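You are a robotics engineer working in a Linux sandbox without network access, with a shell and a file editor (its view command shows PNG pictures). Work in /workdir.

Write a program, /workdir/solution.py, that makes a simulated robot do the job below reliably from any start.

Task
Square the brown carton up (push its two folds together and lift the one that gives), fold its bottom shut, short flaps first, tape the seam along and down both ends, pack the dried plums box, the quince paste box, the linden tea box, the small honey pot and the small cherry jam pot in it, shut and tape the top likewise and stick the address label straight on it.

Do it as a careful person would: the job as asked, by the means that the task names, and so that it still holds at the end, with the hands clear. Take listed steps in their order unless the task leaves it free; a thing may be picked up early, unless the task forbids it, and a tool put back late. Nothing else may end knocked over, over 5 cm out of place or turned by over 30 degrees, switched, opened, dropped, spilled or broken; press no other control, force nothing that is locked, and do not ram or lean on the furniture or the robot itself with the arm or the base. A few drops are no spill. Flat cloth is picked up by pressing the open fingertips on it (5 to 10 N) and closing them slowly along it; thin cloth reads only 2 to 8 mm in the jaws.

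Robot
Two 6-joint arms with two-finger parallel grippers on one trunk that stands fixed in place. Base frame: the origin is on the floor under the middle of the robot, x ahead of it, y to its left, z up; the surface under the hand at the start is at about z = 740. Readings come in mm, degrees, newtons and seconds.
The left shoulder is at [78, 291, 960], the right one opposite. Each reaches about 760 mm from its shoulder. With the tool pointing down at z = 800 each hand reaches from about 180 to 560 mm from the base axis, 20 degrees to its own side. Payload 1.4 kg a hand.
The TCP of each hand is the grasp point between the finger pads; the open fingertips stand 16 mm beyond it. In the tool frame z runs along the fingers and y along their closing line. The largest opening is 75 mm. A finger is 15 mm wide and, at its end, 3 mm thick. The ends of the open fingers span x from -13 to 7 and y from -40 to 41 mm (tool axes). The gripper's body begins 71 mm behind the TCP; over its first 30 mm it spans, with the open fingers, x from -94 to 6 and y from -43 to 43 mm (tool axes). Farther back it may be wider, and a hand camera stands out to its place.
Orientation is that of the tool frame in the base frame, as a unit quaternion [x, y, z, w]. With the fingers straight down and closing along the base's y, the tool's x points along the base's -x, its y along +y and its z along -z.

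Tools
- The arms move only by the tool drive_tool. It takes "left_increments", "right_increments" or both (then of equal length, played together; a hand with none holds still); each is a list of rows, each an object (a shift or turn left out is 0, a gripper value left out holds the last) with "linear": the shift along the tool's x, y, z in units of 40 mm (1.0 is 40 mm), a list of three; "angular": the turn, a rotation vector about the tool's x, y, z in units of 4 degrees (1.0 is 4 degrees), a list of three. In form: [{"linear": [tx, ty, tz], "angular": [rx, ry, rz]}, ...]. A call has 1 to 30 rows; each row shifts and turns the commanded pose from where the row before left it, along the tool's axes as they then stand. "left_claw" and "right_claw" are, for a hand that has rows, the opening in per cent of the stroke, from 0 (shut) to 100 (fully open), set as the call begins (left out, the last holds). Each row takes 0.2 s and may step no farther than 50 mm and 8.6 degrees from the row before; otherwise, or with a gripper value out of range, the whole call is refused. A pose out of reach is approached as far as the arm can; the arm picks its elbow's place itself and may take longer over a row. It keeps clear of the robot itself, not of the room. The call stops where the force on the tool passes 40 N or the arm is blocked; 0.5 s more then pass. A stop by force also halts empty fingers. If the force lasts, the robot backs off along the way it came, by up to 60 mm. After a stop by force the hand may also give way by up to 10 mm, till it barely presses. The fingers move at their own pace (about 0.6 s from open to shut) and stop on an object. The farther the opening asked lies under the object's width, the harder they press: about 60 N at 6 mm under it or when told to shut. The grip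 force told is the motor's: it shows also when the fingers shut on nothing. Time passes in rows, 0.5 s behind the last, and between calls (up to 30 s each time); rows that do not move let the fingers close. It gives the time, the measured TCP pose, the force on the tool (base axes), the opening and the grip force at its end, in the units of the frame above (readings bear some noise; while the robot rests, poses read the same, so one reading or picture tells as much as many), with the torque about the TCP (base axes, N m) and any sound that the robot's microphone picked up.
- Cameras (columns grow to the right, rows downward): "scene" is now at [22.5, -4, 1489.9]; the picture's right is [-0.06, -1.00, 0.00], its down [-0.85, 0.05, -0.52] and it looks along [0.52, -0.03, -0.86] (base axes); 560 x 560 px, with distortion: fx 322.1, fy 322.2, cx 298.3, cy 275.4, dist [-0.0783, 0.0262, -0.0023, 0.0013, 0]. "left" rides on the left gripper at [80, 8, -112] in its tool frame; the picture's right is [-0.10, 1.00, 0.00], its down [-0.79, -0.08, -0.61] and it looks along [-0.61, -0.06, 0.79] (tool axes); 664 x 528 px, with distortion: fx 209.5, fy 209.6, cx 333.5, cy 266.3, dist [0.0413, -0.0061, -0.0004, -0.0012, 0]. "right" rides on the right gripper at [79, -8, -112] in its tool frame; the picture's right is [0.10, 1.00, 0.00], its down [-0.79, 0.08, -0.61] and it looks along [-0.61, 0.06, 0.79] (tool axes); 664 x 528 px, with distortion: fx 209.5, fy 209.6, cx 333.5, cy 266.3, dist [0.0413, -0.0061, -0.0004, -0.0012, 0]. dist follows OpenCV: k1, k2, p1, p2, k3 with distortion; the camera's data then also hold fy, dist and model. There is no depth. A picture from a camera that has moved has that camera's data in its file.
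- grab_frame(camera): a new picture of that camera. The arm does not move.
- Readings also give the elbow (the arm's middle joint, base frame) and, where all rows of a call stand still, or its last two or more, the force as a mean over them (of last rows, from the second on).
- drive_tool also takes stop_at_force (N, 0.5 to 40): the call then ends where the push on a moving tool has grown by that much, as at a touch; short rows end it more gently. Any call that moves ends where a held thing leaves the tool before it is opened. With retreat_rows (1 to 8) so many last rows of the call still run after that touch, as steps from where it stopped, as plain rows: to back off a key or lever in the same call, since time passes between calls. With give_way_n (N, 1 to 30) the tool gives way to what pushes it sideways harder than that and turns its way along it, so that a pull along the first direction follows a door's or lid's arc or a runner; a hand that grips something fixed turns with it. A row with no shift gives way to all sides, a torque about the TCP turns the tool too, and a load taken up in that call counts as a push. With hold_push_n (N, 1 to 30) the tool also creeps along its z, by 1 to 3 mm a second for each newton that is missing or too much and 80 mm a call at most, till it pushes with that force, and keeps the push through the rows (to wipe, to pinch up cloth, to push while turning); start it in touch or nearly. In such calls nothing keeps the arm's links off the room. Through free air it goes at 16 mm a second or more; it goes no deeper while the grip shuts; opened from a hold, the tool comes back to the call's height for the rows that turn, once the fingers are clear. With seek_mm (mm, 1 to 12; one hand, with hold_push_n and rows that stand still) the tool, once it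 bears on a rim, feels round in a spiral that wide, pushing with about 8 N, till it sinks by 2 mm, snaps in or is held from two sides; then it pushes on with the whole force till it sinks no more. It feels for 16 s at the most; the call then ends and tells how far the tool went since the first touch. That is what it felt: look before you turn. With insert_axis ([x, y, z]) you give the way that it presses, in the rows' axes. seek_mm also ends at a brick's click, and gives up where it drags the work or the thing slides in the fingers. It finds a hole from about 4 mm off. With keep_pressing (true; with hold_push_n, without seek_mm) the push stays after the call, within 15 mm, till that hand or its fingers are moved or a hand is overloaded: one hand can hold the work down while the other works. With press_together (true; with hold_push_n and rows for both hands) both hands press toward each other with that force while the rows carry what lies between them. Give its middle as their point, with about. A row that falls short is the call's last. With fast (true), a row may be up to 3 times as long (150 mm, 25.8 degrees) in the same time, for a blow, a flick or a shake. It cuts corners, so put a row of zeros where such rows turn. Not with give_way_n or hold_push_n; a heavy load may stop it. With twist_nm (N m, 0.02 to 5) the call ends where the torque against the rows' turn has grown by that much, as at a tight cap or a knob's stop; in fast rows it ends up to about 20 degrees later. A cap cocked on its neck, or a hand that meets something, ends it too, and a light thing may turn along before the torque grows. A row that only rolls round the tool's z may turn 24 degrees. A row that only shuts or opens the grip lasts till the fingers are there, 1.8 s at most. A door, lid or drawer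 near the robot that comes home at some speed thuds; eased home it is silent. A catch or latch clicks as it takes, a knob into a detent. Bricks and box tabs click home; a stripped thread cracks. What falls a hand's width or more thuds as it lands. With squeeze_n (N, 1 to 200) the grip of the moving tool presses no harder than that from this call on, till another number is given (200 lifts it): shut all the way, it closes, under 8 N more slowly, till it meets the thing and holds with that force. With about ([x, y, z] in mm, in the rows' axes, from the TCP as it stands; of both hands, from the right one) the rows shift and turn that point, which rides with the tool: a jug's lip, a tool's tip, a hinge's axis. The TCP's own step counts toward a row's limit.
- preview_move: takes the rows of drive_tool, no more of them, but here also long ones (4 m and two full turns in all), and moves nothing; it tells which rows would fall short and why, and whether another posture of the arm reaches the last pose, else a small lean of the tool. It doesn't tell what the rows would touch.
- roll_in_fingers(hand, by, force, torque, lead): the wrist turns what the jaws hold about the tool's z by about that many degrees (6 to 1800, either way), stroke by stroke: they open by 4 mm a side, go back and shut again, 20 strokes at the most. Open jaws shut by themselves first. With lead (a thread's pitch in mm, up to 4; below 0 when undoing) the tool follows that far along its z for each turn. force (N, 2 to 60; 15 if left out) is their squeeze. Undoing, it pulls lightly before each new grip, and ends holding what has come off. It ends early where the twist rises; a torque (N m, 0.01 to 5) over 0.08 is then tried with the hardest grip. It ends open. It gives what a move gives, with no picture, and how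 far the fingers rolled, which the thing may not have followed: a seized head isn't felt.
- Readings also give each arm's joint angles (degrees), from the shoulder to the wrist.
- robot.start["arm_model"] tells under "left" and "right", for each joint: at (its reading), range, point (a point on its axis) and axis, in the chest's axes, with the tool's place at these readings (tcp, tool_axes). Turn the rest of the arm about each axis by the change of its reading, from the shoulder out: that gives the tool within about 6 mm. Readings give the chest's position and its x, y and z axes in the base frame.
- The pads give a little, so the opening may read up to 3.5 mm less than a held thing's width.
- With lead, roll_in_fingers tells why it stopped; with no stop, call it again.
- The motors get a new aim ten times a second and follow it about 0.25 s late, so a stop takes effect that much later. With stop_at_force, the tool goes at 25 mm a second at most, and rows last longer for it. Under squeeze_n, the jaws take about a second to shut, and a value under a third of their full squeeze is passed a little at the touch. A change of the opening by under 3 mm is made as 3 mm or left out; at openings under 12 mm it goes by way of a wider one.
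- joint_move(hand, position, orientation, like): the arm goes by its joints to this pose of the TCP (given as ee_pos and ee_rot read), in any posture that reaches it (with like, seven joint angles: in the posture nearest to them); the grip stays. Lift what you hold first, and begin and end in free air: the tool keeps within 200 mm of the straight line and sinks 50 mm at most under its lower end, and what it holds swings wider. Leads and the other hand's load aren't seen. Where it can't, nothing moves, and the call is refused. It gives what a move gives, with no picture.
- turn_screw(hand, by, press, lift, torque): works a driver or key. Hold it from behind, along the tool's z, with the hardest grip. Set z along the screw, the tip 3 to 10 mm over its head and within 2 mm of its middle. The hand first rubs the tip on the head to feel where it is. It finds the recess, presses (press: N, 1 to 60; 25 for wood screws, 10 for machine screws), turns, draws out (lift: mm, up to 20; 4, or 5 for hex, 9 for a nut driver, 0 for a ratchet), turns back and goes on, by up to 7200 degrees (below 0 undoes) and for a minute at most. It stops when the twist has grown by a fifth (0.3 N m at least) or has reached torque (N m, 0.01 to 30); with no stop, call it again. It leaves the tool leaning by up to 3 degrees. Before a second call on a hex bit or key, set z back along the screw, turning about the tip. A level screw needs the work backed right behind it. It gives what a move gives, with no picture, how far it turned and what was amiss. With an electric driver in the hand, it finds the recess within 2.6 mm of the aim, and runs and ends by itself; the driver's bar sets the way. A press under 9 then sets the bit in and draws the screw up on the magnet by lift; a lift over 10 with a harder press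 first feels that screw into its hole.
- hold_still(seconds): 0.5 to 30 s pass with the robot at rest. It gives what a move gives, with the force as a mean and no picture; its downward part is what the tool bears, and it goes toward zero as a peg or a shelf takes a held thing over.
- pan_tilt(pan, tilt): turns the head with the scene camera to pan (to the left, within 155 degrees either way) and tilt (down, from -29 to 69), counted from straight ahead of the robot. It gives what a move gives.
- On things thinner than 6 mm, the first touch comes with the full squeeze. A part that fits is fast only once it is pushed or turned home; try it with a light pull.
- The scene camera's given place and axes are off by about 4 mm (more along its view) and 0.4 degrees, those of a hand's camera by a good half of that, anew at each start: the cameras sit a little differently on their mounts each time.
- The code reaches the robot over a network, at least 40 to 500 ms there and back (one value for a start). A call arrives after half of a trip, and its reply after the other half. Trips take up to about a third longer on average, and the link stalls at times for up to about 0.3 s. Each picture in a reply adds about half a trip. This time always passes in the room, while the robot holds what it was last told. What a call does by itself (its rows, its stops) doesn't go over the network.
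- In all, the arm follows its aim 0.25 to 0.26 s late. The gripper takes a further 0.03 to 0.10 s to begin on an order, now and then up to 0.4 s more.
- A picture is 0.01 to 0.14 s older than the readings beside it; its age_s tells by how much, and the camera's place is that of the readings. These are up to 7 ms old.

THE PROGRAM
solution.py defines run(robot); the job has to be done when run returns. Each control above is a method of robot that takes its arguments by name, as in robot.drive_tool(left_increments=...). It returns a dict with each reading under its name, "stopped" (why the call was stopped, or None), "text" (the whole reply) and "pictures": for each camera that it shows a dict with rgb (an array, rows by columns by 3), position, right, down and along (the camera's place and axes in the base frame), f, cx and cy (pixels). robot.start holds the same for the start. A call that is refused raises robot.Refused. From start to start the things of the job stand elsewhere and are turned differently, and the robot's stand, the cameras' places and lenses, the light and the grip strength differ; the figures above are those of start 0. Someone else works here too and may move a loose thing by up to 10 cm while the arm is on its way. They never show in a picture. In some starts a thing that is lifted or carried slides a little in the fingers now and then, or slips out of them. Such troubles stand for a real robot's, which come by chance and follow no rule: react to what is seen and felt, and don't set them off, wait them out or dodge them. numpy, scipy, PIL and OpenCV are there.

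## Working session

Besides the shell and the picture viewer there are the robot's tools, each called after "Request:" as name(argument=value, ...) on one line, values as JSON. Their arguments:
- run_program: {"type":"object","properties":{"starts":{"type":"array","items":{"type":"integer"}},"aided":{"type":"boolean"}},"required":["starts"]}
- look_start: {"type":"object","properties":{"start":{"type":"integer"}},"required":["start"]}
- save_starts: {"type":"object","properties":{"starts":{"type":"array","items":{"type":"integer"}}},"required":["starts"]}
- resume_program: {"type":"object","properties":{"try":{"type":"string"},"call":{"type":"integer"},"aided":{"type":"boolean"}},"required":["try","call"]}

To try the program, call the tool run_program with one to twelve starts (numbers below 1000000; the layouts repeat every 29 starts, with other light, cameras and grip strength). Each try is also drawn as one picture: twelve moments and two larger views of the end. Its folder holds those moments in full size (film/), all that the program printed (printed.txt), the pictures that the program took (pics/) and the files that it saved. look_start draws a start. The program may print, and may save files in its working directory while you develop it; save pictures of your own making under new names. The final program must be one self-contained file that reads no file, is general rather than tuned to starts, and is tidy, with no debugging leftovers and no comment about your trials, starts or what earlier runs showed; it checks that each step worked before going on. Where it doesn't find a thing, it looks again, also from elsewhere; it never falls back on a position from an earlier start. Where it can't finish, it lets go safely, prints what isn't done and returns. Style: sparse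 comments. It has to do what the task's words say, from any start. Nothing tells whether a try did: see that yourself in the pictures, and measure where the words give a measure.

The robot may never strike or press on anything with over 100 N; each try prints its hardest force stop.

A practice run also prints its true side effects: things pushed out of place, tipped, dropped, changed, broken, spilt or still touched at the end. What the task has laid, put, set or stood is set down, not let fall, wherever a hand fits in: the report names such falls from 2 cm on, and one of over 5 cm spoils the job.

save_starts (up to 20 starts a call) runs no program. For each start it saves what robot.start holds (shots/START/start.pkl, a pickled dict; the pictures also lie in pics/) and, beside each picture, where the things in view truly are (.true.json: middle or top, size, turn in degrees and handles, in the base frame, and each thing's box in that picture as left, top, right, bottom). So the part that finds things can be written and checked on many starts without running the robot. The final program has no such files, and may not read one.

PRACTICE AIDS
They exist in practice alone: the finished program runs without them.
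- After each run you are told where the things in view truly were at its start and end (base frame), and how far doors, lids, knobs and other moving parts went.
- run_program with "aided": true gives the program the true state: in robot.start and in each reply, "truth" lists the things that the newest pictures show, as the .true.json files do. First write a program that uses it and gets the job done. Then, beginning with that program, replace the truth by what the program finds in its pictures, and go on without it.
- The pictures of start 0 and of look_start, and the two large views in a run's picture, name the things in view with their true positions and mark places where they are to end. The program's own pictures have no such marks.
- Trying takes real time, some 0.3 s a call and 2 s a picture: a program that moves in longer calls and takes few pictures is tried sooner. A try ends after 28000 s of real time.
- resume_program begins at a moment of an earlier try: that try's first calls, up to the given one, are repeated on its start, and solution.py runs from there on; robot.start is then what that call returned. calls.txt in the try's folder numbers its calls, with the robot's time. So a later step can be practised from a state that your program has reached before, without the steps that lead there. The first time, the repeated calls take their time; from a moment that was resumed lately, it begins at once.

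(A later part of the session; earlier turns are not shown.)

```bash
cd /workdir; ls; wc -l src/*.py
```

```text
dev
old
pics
runs
shots
solution.py
src
start0
   367 src/a_core.py
   184 src/b_motion.py
    58 src/c_carton.py
   221 src/d_view.py
   323 src/e_eyes.py
   134 src/f_plan.py
   210 src/g_hands.py
   230 src/h_folding.py
   217 src/i_taping.py
   268 src/j_job.py
  2212 total
```

```bash
cd /workdir; cat src/a_core.py src/b_motion.py
```

```text
import itertools
from contextlib import contextmanager, suppress
from functools import lru_cache

import cv2
import numpy as np
from scipy import ndimage
from scipy.spatial.transform import Rotation, Slerp

TABLE = 740.0
X, Y, Z = np.eye(3)
SIDES = ('left', 'right')
SIGN = {'left': 1, 'right': -1}
JOINTS = [0, 1, 3, 4, 5, 6]
STIFFNESS = np.array([80., 80, 80, 10, 10, 10])          # N m per radian
UPPER_ARM, FOREARM, HAND_LINK, ELBOW_KINK = 264., 252.2, 74., 13.76
WRIST = np.array([-44., 0, -166.3])                      # where the last two joint axes meet, in the tool frame
DEADBAND = np.array([.22, .9, .72, .7, .8, .58])         # degrees that friction holds a joint back
MOST_BIAS = np.array([2., 2.5, 2.5, 7, 7, 6])
MOST_LEAD = 11                                           # degrees; beyond it a resting arm counts as blocked
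LINK_BALLS = 17


class Trouble(Exception):
    pass


# ---------------------------------------------------------------- geometry

def unit(v):
    return np.asarray(v, float) / np.linalg.norm(v)


def turn(axis, degrees):
    x, y, z = unit(axis)
    cross, angle = np.array([[0, -z, y], [z, 0, -x], [-y, x, 0]]), np.radians(degrees)[..., None, None]
    return np.eye(3) + np.sin(angle) * cross + (1 - np.cos(angle)) * (cross @ cross)


def frame(place=(0, 0, 0), axes=np.eye(3)):
    pose = np.zeros((*np.broadcast_shapes(np.shape(place)[:-1], axes.shape[:-2]), 4, 4))
    pose[..., :3, :3], pose[..., :3, 3], pose[..., 3, 3] = axes, place, 1
    return pose


def xyz(x, y, z):
    return np.stack(np.broadcast_arrays(x, y, z), -1).astype(float)


def ways(*choices):
    """All combinations, as one array for each list of choices."""
    return np.array(list(itertools.product(*choices)), float).T


def apply(pose, points):
    return np.asarray(points, float) @ pose[:3, :3].T + pose[:3, 3]


def inverse(pose):
    return frame(-pose[:3, :3].T @ pose[:3, 3], pose[:3, :3].T)


def nudge(pose, step):
    """The pose shifted by step[:3] mm and turned in place by step[3:] degrees, in base axes."""
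    return frame(pose[:3, 3] + step[:3], cv2.Rodrigues(np.radians(step[3:]))[0] @ pose[:3, :3])


def gap(a, b):
    """The step that nudges pose a to pose b."""
    spin = Rotation.from_matrix(b[:3, :3] @ a[:3, :3].T).as_rotvec(degrees=True)
    return np.r_[b[:3, 3] - a[:3, 3], spin]


def pointing(along, closing):
    """Tool axes with the fingers along one direction, closing along another."""
    z = unit(along)
    y = unit(closing - z * (z @ closing))
    return np.c_[np.cross(y, z), y, z]


def line(a, b, mm=10., degrees=None):
    step = gap(a, b)
    count = max(1, np.linalg.norm(step[:3]) / mm, np.linalg.norm(step[3:]) / (degrees or min(7, mm / 3)))
    return [nudge(a, step * t) for t in np.linspace(0, 1, int(np.ceil(count)) + 1)[1:]]


def route(poses, mm=10., degrees=None):
    return [p for a, b in zip(poses, poses[1:]) for p in line(a, b, mm, degrees)]


def wrap(degrees, period=360.):
    return (degrees + period / 2) % period - period / 2


def heading(v):
    return np.degrees(np.arctan2(v[1], v[0]))


def level(degrees):
    return xyz(np.cos(np.radians(degrees)), np.sin(np.radians(degrees)), 0)


def stand(x, y, yaw, z=TABLE):
    return frame(xyz(x, y, z), turn(Z, yaw))


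def spot(pose):
    return np.array([*pose[:2, 3], heading(pose[:3, 0])])


def grid(*axes):
    return np.stack(np.meshgrid(*axes, indexing='ij'), -1).astype(float).squeeze()


DOWN = pointing(-Z, Y)
TIP = np.array([-1., 0, 15])


def tip_at(place, axes, point=TIP):
    return frame(place, axes) @ frame(-np.asarray(point, float))


def back(pose, mm):
    return pose @ frame(np.multiply.outer(mm, -Z))


def lifted(pose, mm):
    return frame(np.multiply.outer(mm, Z)) @ pose


def wrench(poses, points, forces, torques=0.):
    """Forces at points as forces and torques (N mm) at the tool's poses."""
    return np.concatenate(np.broadcast_arrays(forces, np.cross(points - poses[..., :3, 3], forces) + torques), -1)


# ---------------------------------------------------------------- arms

class Arm:
    """One arm. Poses and joint angles are true ones unless they are called read or sent."""

    def __init__(self, start, side):
        model = start['arm_model'][side]
        chest = frame(start['chest position'], Rotation.from_matrix(np.array(start['chest axes']).T).as_matrix())
        self.side = side
        self.zero = np.array(model['at'])[JOINTS]
        self.limits = np.array(model['range'])[JOINTS] + [2, -2]
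        self.limits[2, 0] = 22
        self.points = apply(chest, np.array(model['point'])[JOINTS])
        self.axes = np.array([unit(chest[:3, :3] @ a) for a in np.array(model['axis'])[JOINTS]])
        self.tool = chest @ frame(model['tcp'], Rotation.from_matrix(np.array(model['tool_axes']).T).as_matrix())
        self.offset, self.base = np.zeros(6), np.eye(4)      # the calibration
        self.hold(None)
        self.read(start)
        self.asked = self.width
        self.lens = inverse(self.read_pose) @ camera_pose(start['pictures'][side])
        self.reset()

    def hold(self, thing, grasp=np.eye(4)):
        """Notes what the hand holds; grasp is the tool's pose in the thing's frame."""
        self.thing, self.grasp, self.weight, self.middle, self.load = thing, grasp, 0., np.zeros(3), np.zeros((0, 4))
        if thing:
            self.weight, self.middle, self.load = thing.weight, apply(inverse(grasp), thing.middle), filling(moved(inverse(grasp), thing.body))

    @contextmanager
    def as_if(self, thing=None, grasp=None, **state):
        saved = dict(vars(self))
        if thing:
            self.hold(thing, grasp)
        vars(self).update(state)
        try:
            yield
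        finally:
            vars(self).update(saved)

    def read(self, reply):
        self.read_pose = frame(reply[self.side + '_ee_pos'], Rotation.from_quat(reply[self.side + '_ee_rot']).as_matrix())
        self.read_q = np.array(reply[self.side + '_joint angles'])[JOINTS]
        self.width = reply[self.side + '_gripper_width']

    def reset(self, sent=None):
        self.sent, self.sent_q = self.read_pose if sent is None else sent, self.read_q
        self.aim, self.rub, self.lead, self.bias = self.q, np.zeros(6), np.zeros(6), np.zeros(6)
        self.anchored = False

    @property
    def q(self):
        return self.read_q + self.slack(self.read_q)

    @property
    def pose(self):
        return self.forward(self.q) @ inverse(self.nominal(self.read_q)) @ self.read_pose

    @property
    def goal(self):
        return self.forward(self.aim)

    def links(self, q):
        """Tool pose, joint places and joint axes for one or many sets of joint angles."""
        angles = np.radians(np.asarray(q) - self.zero)
        pose = np.broadcast_to(self.base, (*angles.shape[:-1], 4, 4)).copy()
        axes, place, points, directions = pose[..., :3, :3], pose[..., :3, 3], [], []
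        for point, axis, angle in zip(self.points, self.axes, np.moveaxis(angles, -1, 0)):
            points.append(axes @ point + place)
            directions.append(axes @ axis)
            cross, angle = np.cross(np.eye(3), axis), angle[..., None, None]
            axes[:] = axes @ (np.eye(3) + np.sin(angle) * cross + (1 - np.cos(angle)) * (cross @ cross))
            place[:] = points[-1] - axes @ point
        return pose @ self.tool, np.stack(points, -2), np.stack(directions, -2)

    def forward(self, q):
        return self.links(q)[0]

    def nominal(self, q):
        return inverse(self.base) @ self.forward(q)

    def slack(self, q):
        """How far the joints truly stand from their readings: their offsets, and the play and flex under the hand's weight."""
        pose, points, directions = self.links(q)
        middle = pose[..., None, :3, 3] + pose[..., None, :3, :3] @ [-35, 0, -120]
        torque = (np.cross(middle - points, -Z * .012) * directions).sum(-1)
        return self.offset + .18 * np.tanh(5 * torque) + 1.5 * torque / STIFFNESS

    def balls(self, q):
        """The room that hand, load and arm take, for each row of joint angles."""
        poses, points, directions = self.links(np.reshape(q, (-1, 6)))
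        hand = np.vstack([hand_balls(self.width), self.load])
        centres = hand[:, :3] @ poses[:, :3, :3].transpose(0, 2, 1) + poses[:, None, :3, 3]
        wrist = poses[:, :3, 3] + poses[:, :3, :3] @ WRIST
        shoulder, elbow, knuckle = points[:, 1], points[:, 2], points[:, 3]
        side = directions[:, 1] * np.sign(np.cross(Z, wrist - points[:, 0])[:, None] @ directions[:, 1, :, None])[:, 0]
        kink = elbow + (knuckle - elbow) * .056 + np.cross(knuckle - elbow, side) * .231
        motor = np.cross(wrist - knuckle, side) / HAND_LINK * 60
        bones = ((shoulder - Z * 40, elbow, 7), (kink, knuckle, 7), (knuckle + motor * .35, wrist + motor, 3))
        centres = np.concatenate([*[np.linspace(a, b, n, axis=1) for a, b, n in bones], centres], 1)
        radii = np.r_[np.repeat([42., 38, 35], [7, 7, 3]), hand[:, 3]]
        return np.concatenate([centres, np.broadcast_to(radii[:, None], (len(poses), len(radii), 1))], -1)

    def jacobian(self, q, point=(0, 0, 0)):
        pose, points, directions = self.links(q)
        point = apply(pose, point)
        return pose, np.vstack([np.cross(directions, point - points).T, directions.T])

    def joints(self, poses):
        """Joint angles for many poses, and how many degrees each pose is from the nearest limit."""
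        poses = inverse(self.base) @ np.asarray(poses)
        axes = poses[..., :3, :3]
        wrist = poses[..., :3, 3] + axes @ WRIST - self.points[0] * [1, 1, 0]
        pan = np.arctan2(wrist[..., 1], wrist[..., 0])
        out = np.stack([np.cos(pan), np.sin(pan), 0 * pan], -1)
        side = np.cross(Z, out)
        along = axes[..., 2]
        dip = np.arctan2(-along[..., 2], (along * out).sum(-1))
        reach = np.hypot(wrist[..., 0], wrist[..., 1]) - 20 - HAND_LINK * np.cos(dip)
        rise = wrist[..., 2] - self.points[1, 2] + HAND_LINK * np.sin(dip)
        span = np.hypot(reach, rise)
        bend = np.arccos(np.clip((span ** 2 - UPPER_ARM ** 2 - FOREARM ** 2) / (2 * UPPER_ARM * FOREARM), -1, 1))
        shoulder = np.arctan2(reach, rise) - np.arctan2(FOREARM * np.sin(bend), UPPER_ARM + FOREARM * np.cos(bend))
        below = -out * np.sin(dip)[..., None] - Z * np.cos(dip)[..., None]
        roll = np.arctan2(-(below * axes[..., 1]).sum(-1), (below * axes[..., 0]).sum(-1))
        sway = np.arcsin(np.clip((along * side).sum(-1), -1, 1))
        mirror = -SIGN[self.side]
        q = np.degrees(np.stack([pan * mirror, shoulder, bend, dip - shoulder - bend, -sway * mirror, roll * mirror], -1))
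        q = wrap(q + [0, 0, ELBOW_KINK, 90 - ELBOW_KINK, 90, 0])
        read = q - self.offset
        return q, np.minimum((read - self.limits[:, 0]) * [1, 1, .4, 1, 1, 1], self.limits[:, 1] - read).min(-1)      # a stretched arm is unsteady

    def solve(self, poses):
        """Joint angles for a pose or a path, or None where any of it is out of reach."""
        q, room = self.joints(poses)
        return q if room.min() >= 0 else None

    def give(self, q, force, point=(0, 0, 0)):
        """How far the command has to lead the joints to exert a force (and a torque, in N mm) at a point of the tool."""
        return np.degrees(self.jacobian(q, point)[1][:len(force)].T @ force / 1000 / STIFFNESS)

    def correct(self, point=None, normal=None, gain=.7):
        """Adds the joints' error to the command, except for what a surface that the point bears on accounts for."""
        error = self.aim - self.q
        if normal is not None:
            lever = normal @ self.jacobian(self.q, point)[1][:3]
            error = error - lever / STIFFNESS * (lever @ error) / (lever @ (lever / STIFFNESS))
        self.bias = np.clip(self.bias + gain * error, -MOST_BIAS, MOST_BIAS)

    def rows(self, path, leads):
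        """The commanded poses for each step of a joint path; the command runs ahead of each joint by its friction."""
        rows = []
        for q, lead in zip(path, leads):
            self.rub = np.clip(self.rub + (q - self.aim) / .15, -1, 1)
            self.aim, self.lead = q, lead
            if self.weight:
                lead = lead + self.give(q, Z * self.weight, self.middle)
            low, high = (self.limits + [-1.5, 1.5]).T
            self.sent_q = np.clip(q - self.slack(q) + lead + self.bias + self.rub * (DEADBAND + .15 * np.abs(lead)), low, high)
            rows.append(line(self.sent, self.nominal(self.sent_q), 48, 8.4))
            self.sent = rows[-1][-1]
        return rows


def increment(a, b):
    step = gap(a, b).reshape(2, 3) @ a[:3, :3]
    return {'linear': (step[0] / 40).tolist(), 'angular': (step[1] / 4).tolist()} if a is not b else {}


def camera_pose(picture):
    axes = np.c_[picture['right'], picture['down'], picture['along']]
    return frame(picture['position'], Rotation.from_matrix(axes).as_matrix())


# ---------------------------------------------------------------- room taken by the arms

def chain(a, b, radius, count):
    return np.c_[np.linspace(a, b, count), np.broadcast_to(radius, count)]


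@lru_cache(maxsize=64)
def hand_balls(width):
    """The hand as balls (x, y, z, radius) in the tool frame."""
    parts = [chain([-44, 0, -105], [-44, 0, -185], 32, 4),
             chain([0, 0, -125], [70, 0, -122], 10, 5), chain([83, 0, -118], [83, 0, -118], 24, 1)]
    for y in (-30, -10, 10, 30):
        parts.append(chain([-7, y, -78], [-81, y, -78], 15, 5))
    parts += [chain([x, -38, -69], [x, 38, -69], 5, 5) for x in (2, -90)]
    for z, back, thick in ((13, -9, 3), (4, -14, 6), (-7, -23, 9), (-20, -35, 12), (-36, -57, 17), (-54, -94, 23)):
        r = thick / 2
        for side in (-1, 1):
            y = side * (width / 2 + r)
            parts.append(chain([6 - r, y, z], [back + r, y, z], r, 3 + (z < -30) + (z < -50)))
    return np.vstack(parts)


def box_distance(balls, pose, half):
    reach = np.abs((balls[..., :3] - pose[:3, 3]) @ pose[:3, :3]) - half
    return np.linalg.norm(np.maximum(reach, 0), axis=-1) + np.minimum(reach.max(-1), 0) - balls[..., 3]


def ball_distance(a, b):
    p, q = a[..., :3], b[..., :3]
    squares = p @ np.swapaxes(-2 * q, -1, -2)
    squares += (p ** 2).sum(-1)[..., None]
    squares += (q ** 2).sum(-1)[..., None, :] + 1e-3
    between = np.sqrt(squares, out=squares)
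    between -= b[..., None, :, 3]
    return (between.min(-1) - a[..., 3]).min(-1)


def block(pose, size):
    return pose, np.asarray(size, float) / 2


def cuboid(low, high):
    return block(frame(np.add(low, high) / 2), np.subtract(high, low))


def moved(pose, blocks):
    return [(pose @ place, half) for place, half in blocks]


def filling(blocks):
    balls = []
    for pose, half in blocks:
        radius = half.min()
        centres = ways(*[np.linspace(radius - h, h - radius, int(np.ceil(1.3 * (h / radius - 1.2))) + 1) for h in half]).T
        balls.append(np.c_[apply(pose, centres), np.full(len(centres), radius + 2)])
    return np.vstack(balls)


BODY = [block(frame([31, 0, 872]), [208, 830, 40]), block(frame([-37, 0, 1200]), [90, 90, 700])]
from a_core import *


# ---------------------------------------------------------------- moving

class Mover:
    """Both arms, and the blocks that free moves keep clear of."""

    def __init__(self, robot):
        self.robot, self.reply = robot, robot.start
        self.arms = {side: Arm(robot.start, side) for side in SIDES}
        self.left, self.right = self.arms['left'], self.arms['right']
        self.blocks = {'table': [block(frame([650, 0, TABLE - 50]), [800, 2000, 100])]}
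        self.dice, self.sounds = np.random.default_rng(0), []

    def take(self, reply):
        self.reply = reply
        self.sounds += [sound for sound in ('rip', 'snap') for row in reply['text'].split('\n') if row.startswith('heard') and sound in row]
        for arm in self.arms.values():
            arm.read(reply)
        return reply

    def wait(self, seconds):
        self.take(self.robot.hold_still(seconds=seconds))

    def other(self, arm):
        return self.right if arm is self.left else self.left

    def self_room(self, arm, q):
        """The robot keeps clear of itself by its readings."""
        balls = arm.balls(q - arm.offset)
        balls[..., :3] = apply(inverse(arm.base), balls[..., :3])
        body = np.min([box_distance(balls[:, 10:], *b).min(-1) for b in BODY], 0)
        return np.minimum(body - 31, ball_distance(balls[:, LINK_BALLS:], balls[:, :5]) - 15)

    def distance(self, balls, ignore=()):
        return np.min([box_distance(balls, *b).min(-1) for name, blocks in self.blocks.items() if name not in ignore for b in blocks], 0)

    def room(self, arm, q, margin=18):
        """For each row of joint angles, the clearance in mm beyond the margins."""
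        balls, other = arm.balls(q), self.other(arm)
        return np.min([self.self_room(arm, q), ball_distance(balls, other.balls(other.aim)) - 35, self.distance(balls) - margin], 0)

    def drive(self, paths, leads=None, rest=2, preview=False, regardless=False, **options):
        """Plays joint paths, one for each arm that moves. With preview, it moves nothing and returns False if the robot objects."""
        length = max(map(len, paths.values())) + rest
        plan = {arm: np.array([padded(paths.get(arm, [arm.aim]), length), padded((leads or {}).get(arm, [arm.lead]), length)]) for arm in self.arms.values()}
        saved = {arm: dict(vars(arm)) for arm in paths}
        rows, steps = {arm: [arm.sent] for arm in paths}, {arm: arm.rows(*plan[arm]) for arm in paths}
        for i, arm in itertools.product(range(length), paths):
            rows[arm] += padded(steps[arm][i], max(len(s[i]) for s in steps.values()))
        count = len(rows[arm]) - 1
        for i, part in enumerate(np.array_split(np.arange(count), -(-count // 30))):
            call = {arm.side + '_increments': [increment(*rows[arm][k:k + 2]) for k in part] for arm in paths}
            if preview and not i and 'fall short' in self.robot.preview_move(**call)['text']:
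                for arm in paths:
                    vars(arm).update(saved[arm])
                return False
            reply = self.take(self.robot.drive_tool(**call, **options))
            if reply['stopped'] or 'out of reach' in reply['text']:
                for arm in plan:
                    arm.reset(None if reply['stopped'] else rows[arm][part[-1] + 1] if arm in paths else arm.sent)
                return self.resume(plan, reply['stopped'] or 'an arm fell short of its path', regardless)
        return True

    def resume(self, plan, reason, regardless):
        """Goes on after a harmless stop; a joint that presses hard counts as blocked, and then presses less."""
        done = sum(np.abs(path - arm.q).sum(1) for arm, (path, _) in plan.items()).argmin()
        pressing = 'blocked' in reason and max(np.abs(lead[done:]).max() for _, lead in plan.values()) > 7
        if not (pressing or regardless and 'left the tool' in reason):
            raise Trouble(reason)
        return self.drive({arm: path[done:] for arm, (path, _) in plan.items()},
                          {arm: lead[done:] * (.75 if pressing else 1) for arm, (_, lead) in plan.items()}, regardless=regardless)

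    def anchor(self, arm):
        """Makes the robot's commanded pose known again; for a hand in free air."""
        arm.sent = arm.nominal(arm.sent_q)
        spin = Rotation.from_matrix(arm.sent[:3, :3]).as_quat()
        self.take(self.robot.joint_move(hand=arm.side, position=arm.sent[:3, 3].tolist(), orientation=spin.tolist()))
        arm.anchored = True

    def push(self, *moves, most=MOST_LEAD, **options):
        """Each move is (arm, poses) or (arm, poses, forces that the tool is to exert along them)."""
        paths, leads = {}, {}
        for arm, poses, *forces in moves:
            paths[arm] = arm.solve(poses)
            if paths[arm] is None:
                raise Trouble('the %s hand cannot reach along its path' % arm.side)
            forces = np.asarray(forces[0] if forces else np.zeros(3), float)
            forces = np.broadcast_to(forces, (len(poses), forces.shape[-1]))
            lead = np.array([arm.give(q, force) for q, force in zip(paths[arm], forces)])
            leads[arm] = lead * most / np.abs(lead).max(1, keepdims=True, initial=most)
        return self.drive(paths, leads, **options)

    def slide(self, arm, *poses, mm=12, **options):
        return self.push((arm, route([arm.goal, *poses], mm)), **options)

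    def roomier(self, arm, pose):
        """The nearest pose, from this one back or up, that leaves room for the errors of a free move."""
        behind, above = ways(range(0, 61, 12), range(0, 61, 12))
        poses = lifted(back(pose, behind), above)
        q, reach = arm.joints(poses)
        room = np.minimum(self.room(arm, q), 0) - 999 * (reach < 2) - 999 * (np.abs(q - q[0]).max(1) > 30)
        return poses[(room - (behind + above) / 20).argmax()]

    def travel(self, arm, goal, pace=6):
        """A free move around the known blocks, to joint angles."""
        start = self.roomier(arm, arm.goal)
        if not np.allclose(start, arm.goal):
            self.slide(arm, start)
        ends = np.minimum(self.room(arm, [arm.aim, goal]), 0)

        def free(a, b):
            path = joint_line(a, b, 2.5)
            near = np.linalg.norm(arm.forward(path)[:, None, :3, 3] - arm.forward([arm.aim, goal])[:, :3, 3], axis=-1)
            return (self.room(arm, path) >= np.minimum(ends - 3 + near / 8, 0).min(-1)).all()

        for stops in self.detours(arm, goal, free):
            arm.bias = np.zeros(6)
            path = np.vstack([joint_line(a, b, pace) for a, b in zip(stops, stops[1:])])
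            if self.drive({arm: path}, {arm: [np.zeros(6)]}, preview=True):
                return arm.anchored or self.anchor(arm)
        raise Trouble('no free way for the %s hand' % arm.side)

    def come(self, arm, pose):
        """To a pose in free air, exactly."""
        near = self.roomier(arm, pose)
        if arm.solve([pose, near]) is None:
            raise Trouble('the %s hand cannot reach a pose' % arm.side)
        self.travel(arm, arm.solve(near))
        self.settle(arm, 3)
        if not np.allclose(near, pose):
            self.slide(arm, pose)
        self.settle(arm, times=2)

    def detours(self, arm, goal, free):
        start = arm.aim
        if free(start, goal):
            yield [start, goal]
        spread = self.dice.normal(size=(500, 6)) * [14, 18, 20, 22, 15, 20] * self.dice.uniform(.3, 2, (500, 1))
        vias = start + (goal - start) * self.dice.uniform(size=(500, 1)) + spread + [0, -10, -8, 0, 0, 0]
        vias = np.clip(vias, *(arm.limits + arm.offset[:, None] + [3, -3]).T)
        vias = np.vstack([some[self.room(arm, some) > 0] for some in np.split(vias, 10)])
        cost = sum(np.linalg.norm((vias - end) * [1.5, 1.5, 1, .7, .5, .3], axis=1) for end in (start, goal))
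        outs, ins = [], []
        for via in vias[np.argsort(cost)]:
            leaves, arrives = free(start, via), free(via, goal)
            if leaves and arrives:
                yield [start, via, goal]
            outs += [via] * int(leaves)
            ins += [via] * int(arrives)
        for a, b in itertools.product(outs[:20], ins[:20]):
            if free(a, b):
                yield [start, a, b, goal]

    def grip(self, arm, mm, **options):
        self.take(self.robot.drive_tool(**{arm.side + '_increments': [{}], arm.side + '_claw': mm / .75}, **options))
        arm.asked, before = mm, mm
        for _ in range(6):
            if abs(arm.width - before) < .4:
                break
            before = arm.width
            self.wait(.5)
        return arm.width

    def settle(self, arm, mm=1.5, times=4):
        """Takes out what friction and sag have left of the error, in free air."""
        for _ in range(times):
            error = arm.aim - arm.q
            if np.linalg.norm(gap(arm.pose, arm.goal) * [1, 1, 1, 1.5, 1.5, 1.5]) < mm:
                return
            off = np.abs(error) > .12
            turned = off & (arm.rub * error < 0)
            arm.bias = arm.bias + error * (off & ~turned) * .9
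            arm.rub = np.where(off, np.sign(error), arm.rub)
            self.drive({arm: [arm.aim]}, rest=1)


def padded(rows, count):
    return list(rows) + [rows[-1]] * (count - len(rows))


def joint_line(a, b, degrees):
    return np.linspace(a, b, int(np.abs((b - a) * [1.3, 1.3, 1, .8, .8, .6]).max() / degrees) + 2)[1:]
```

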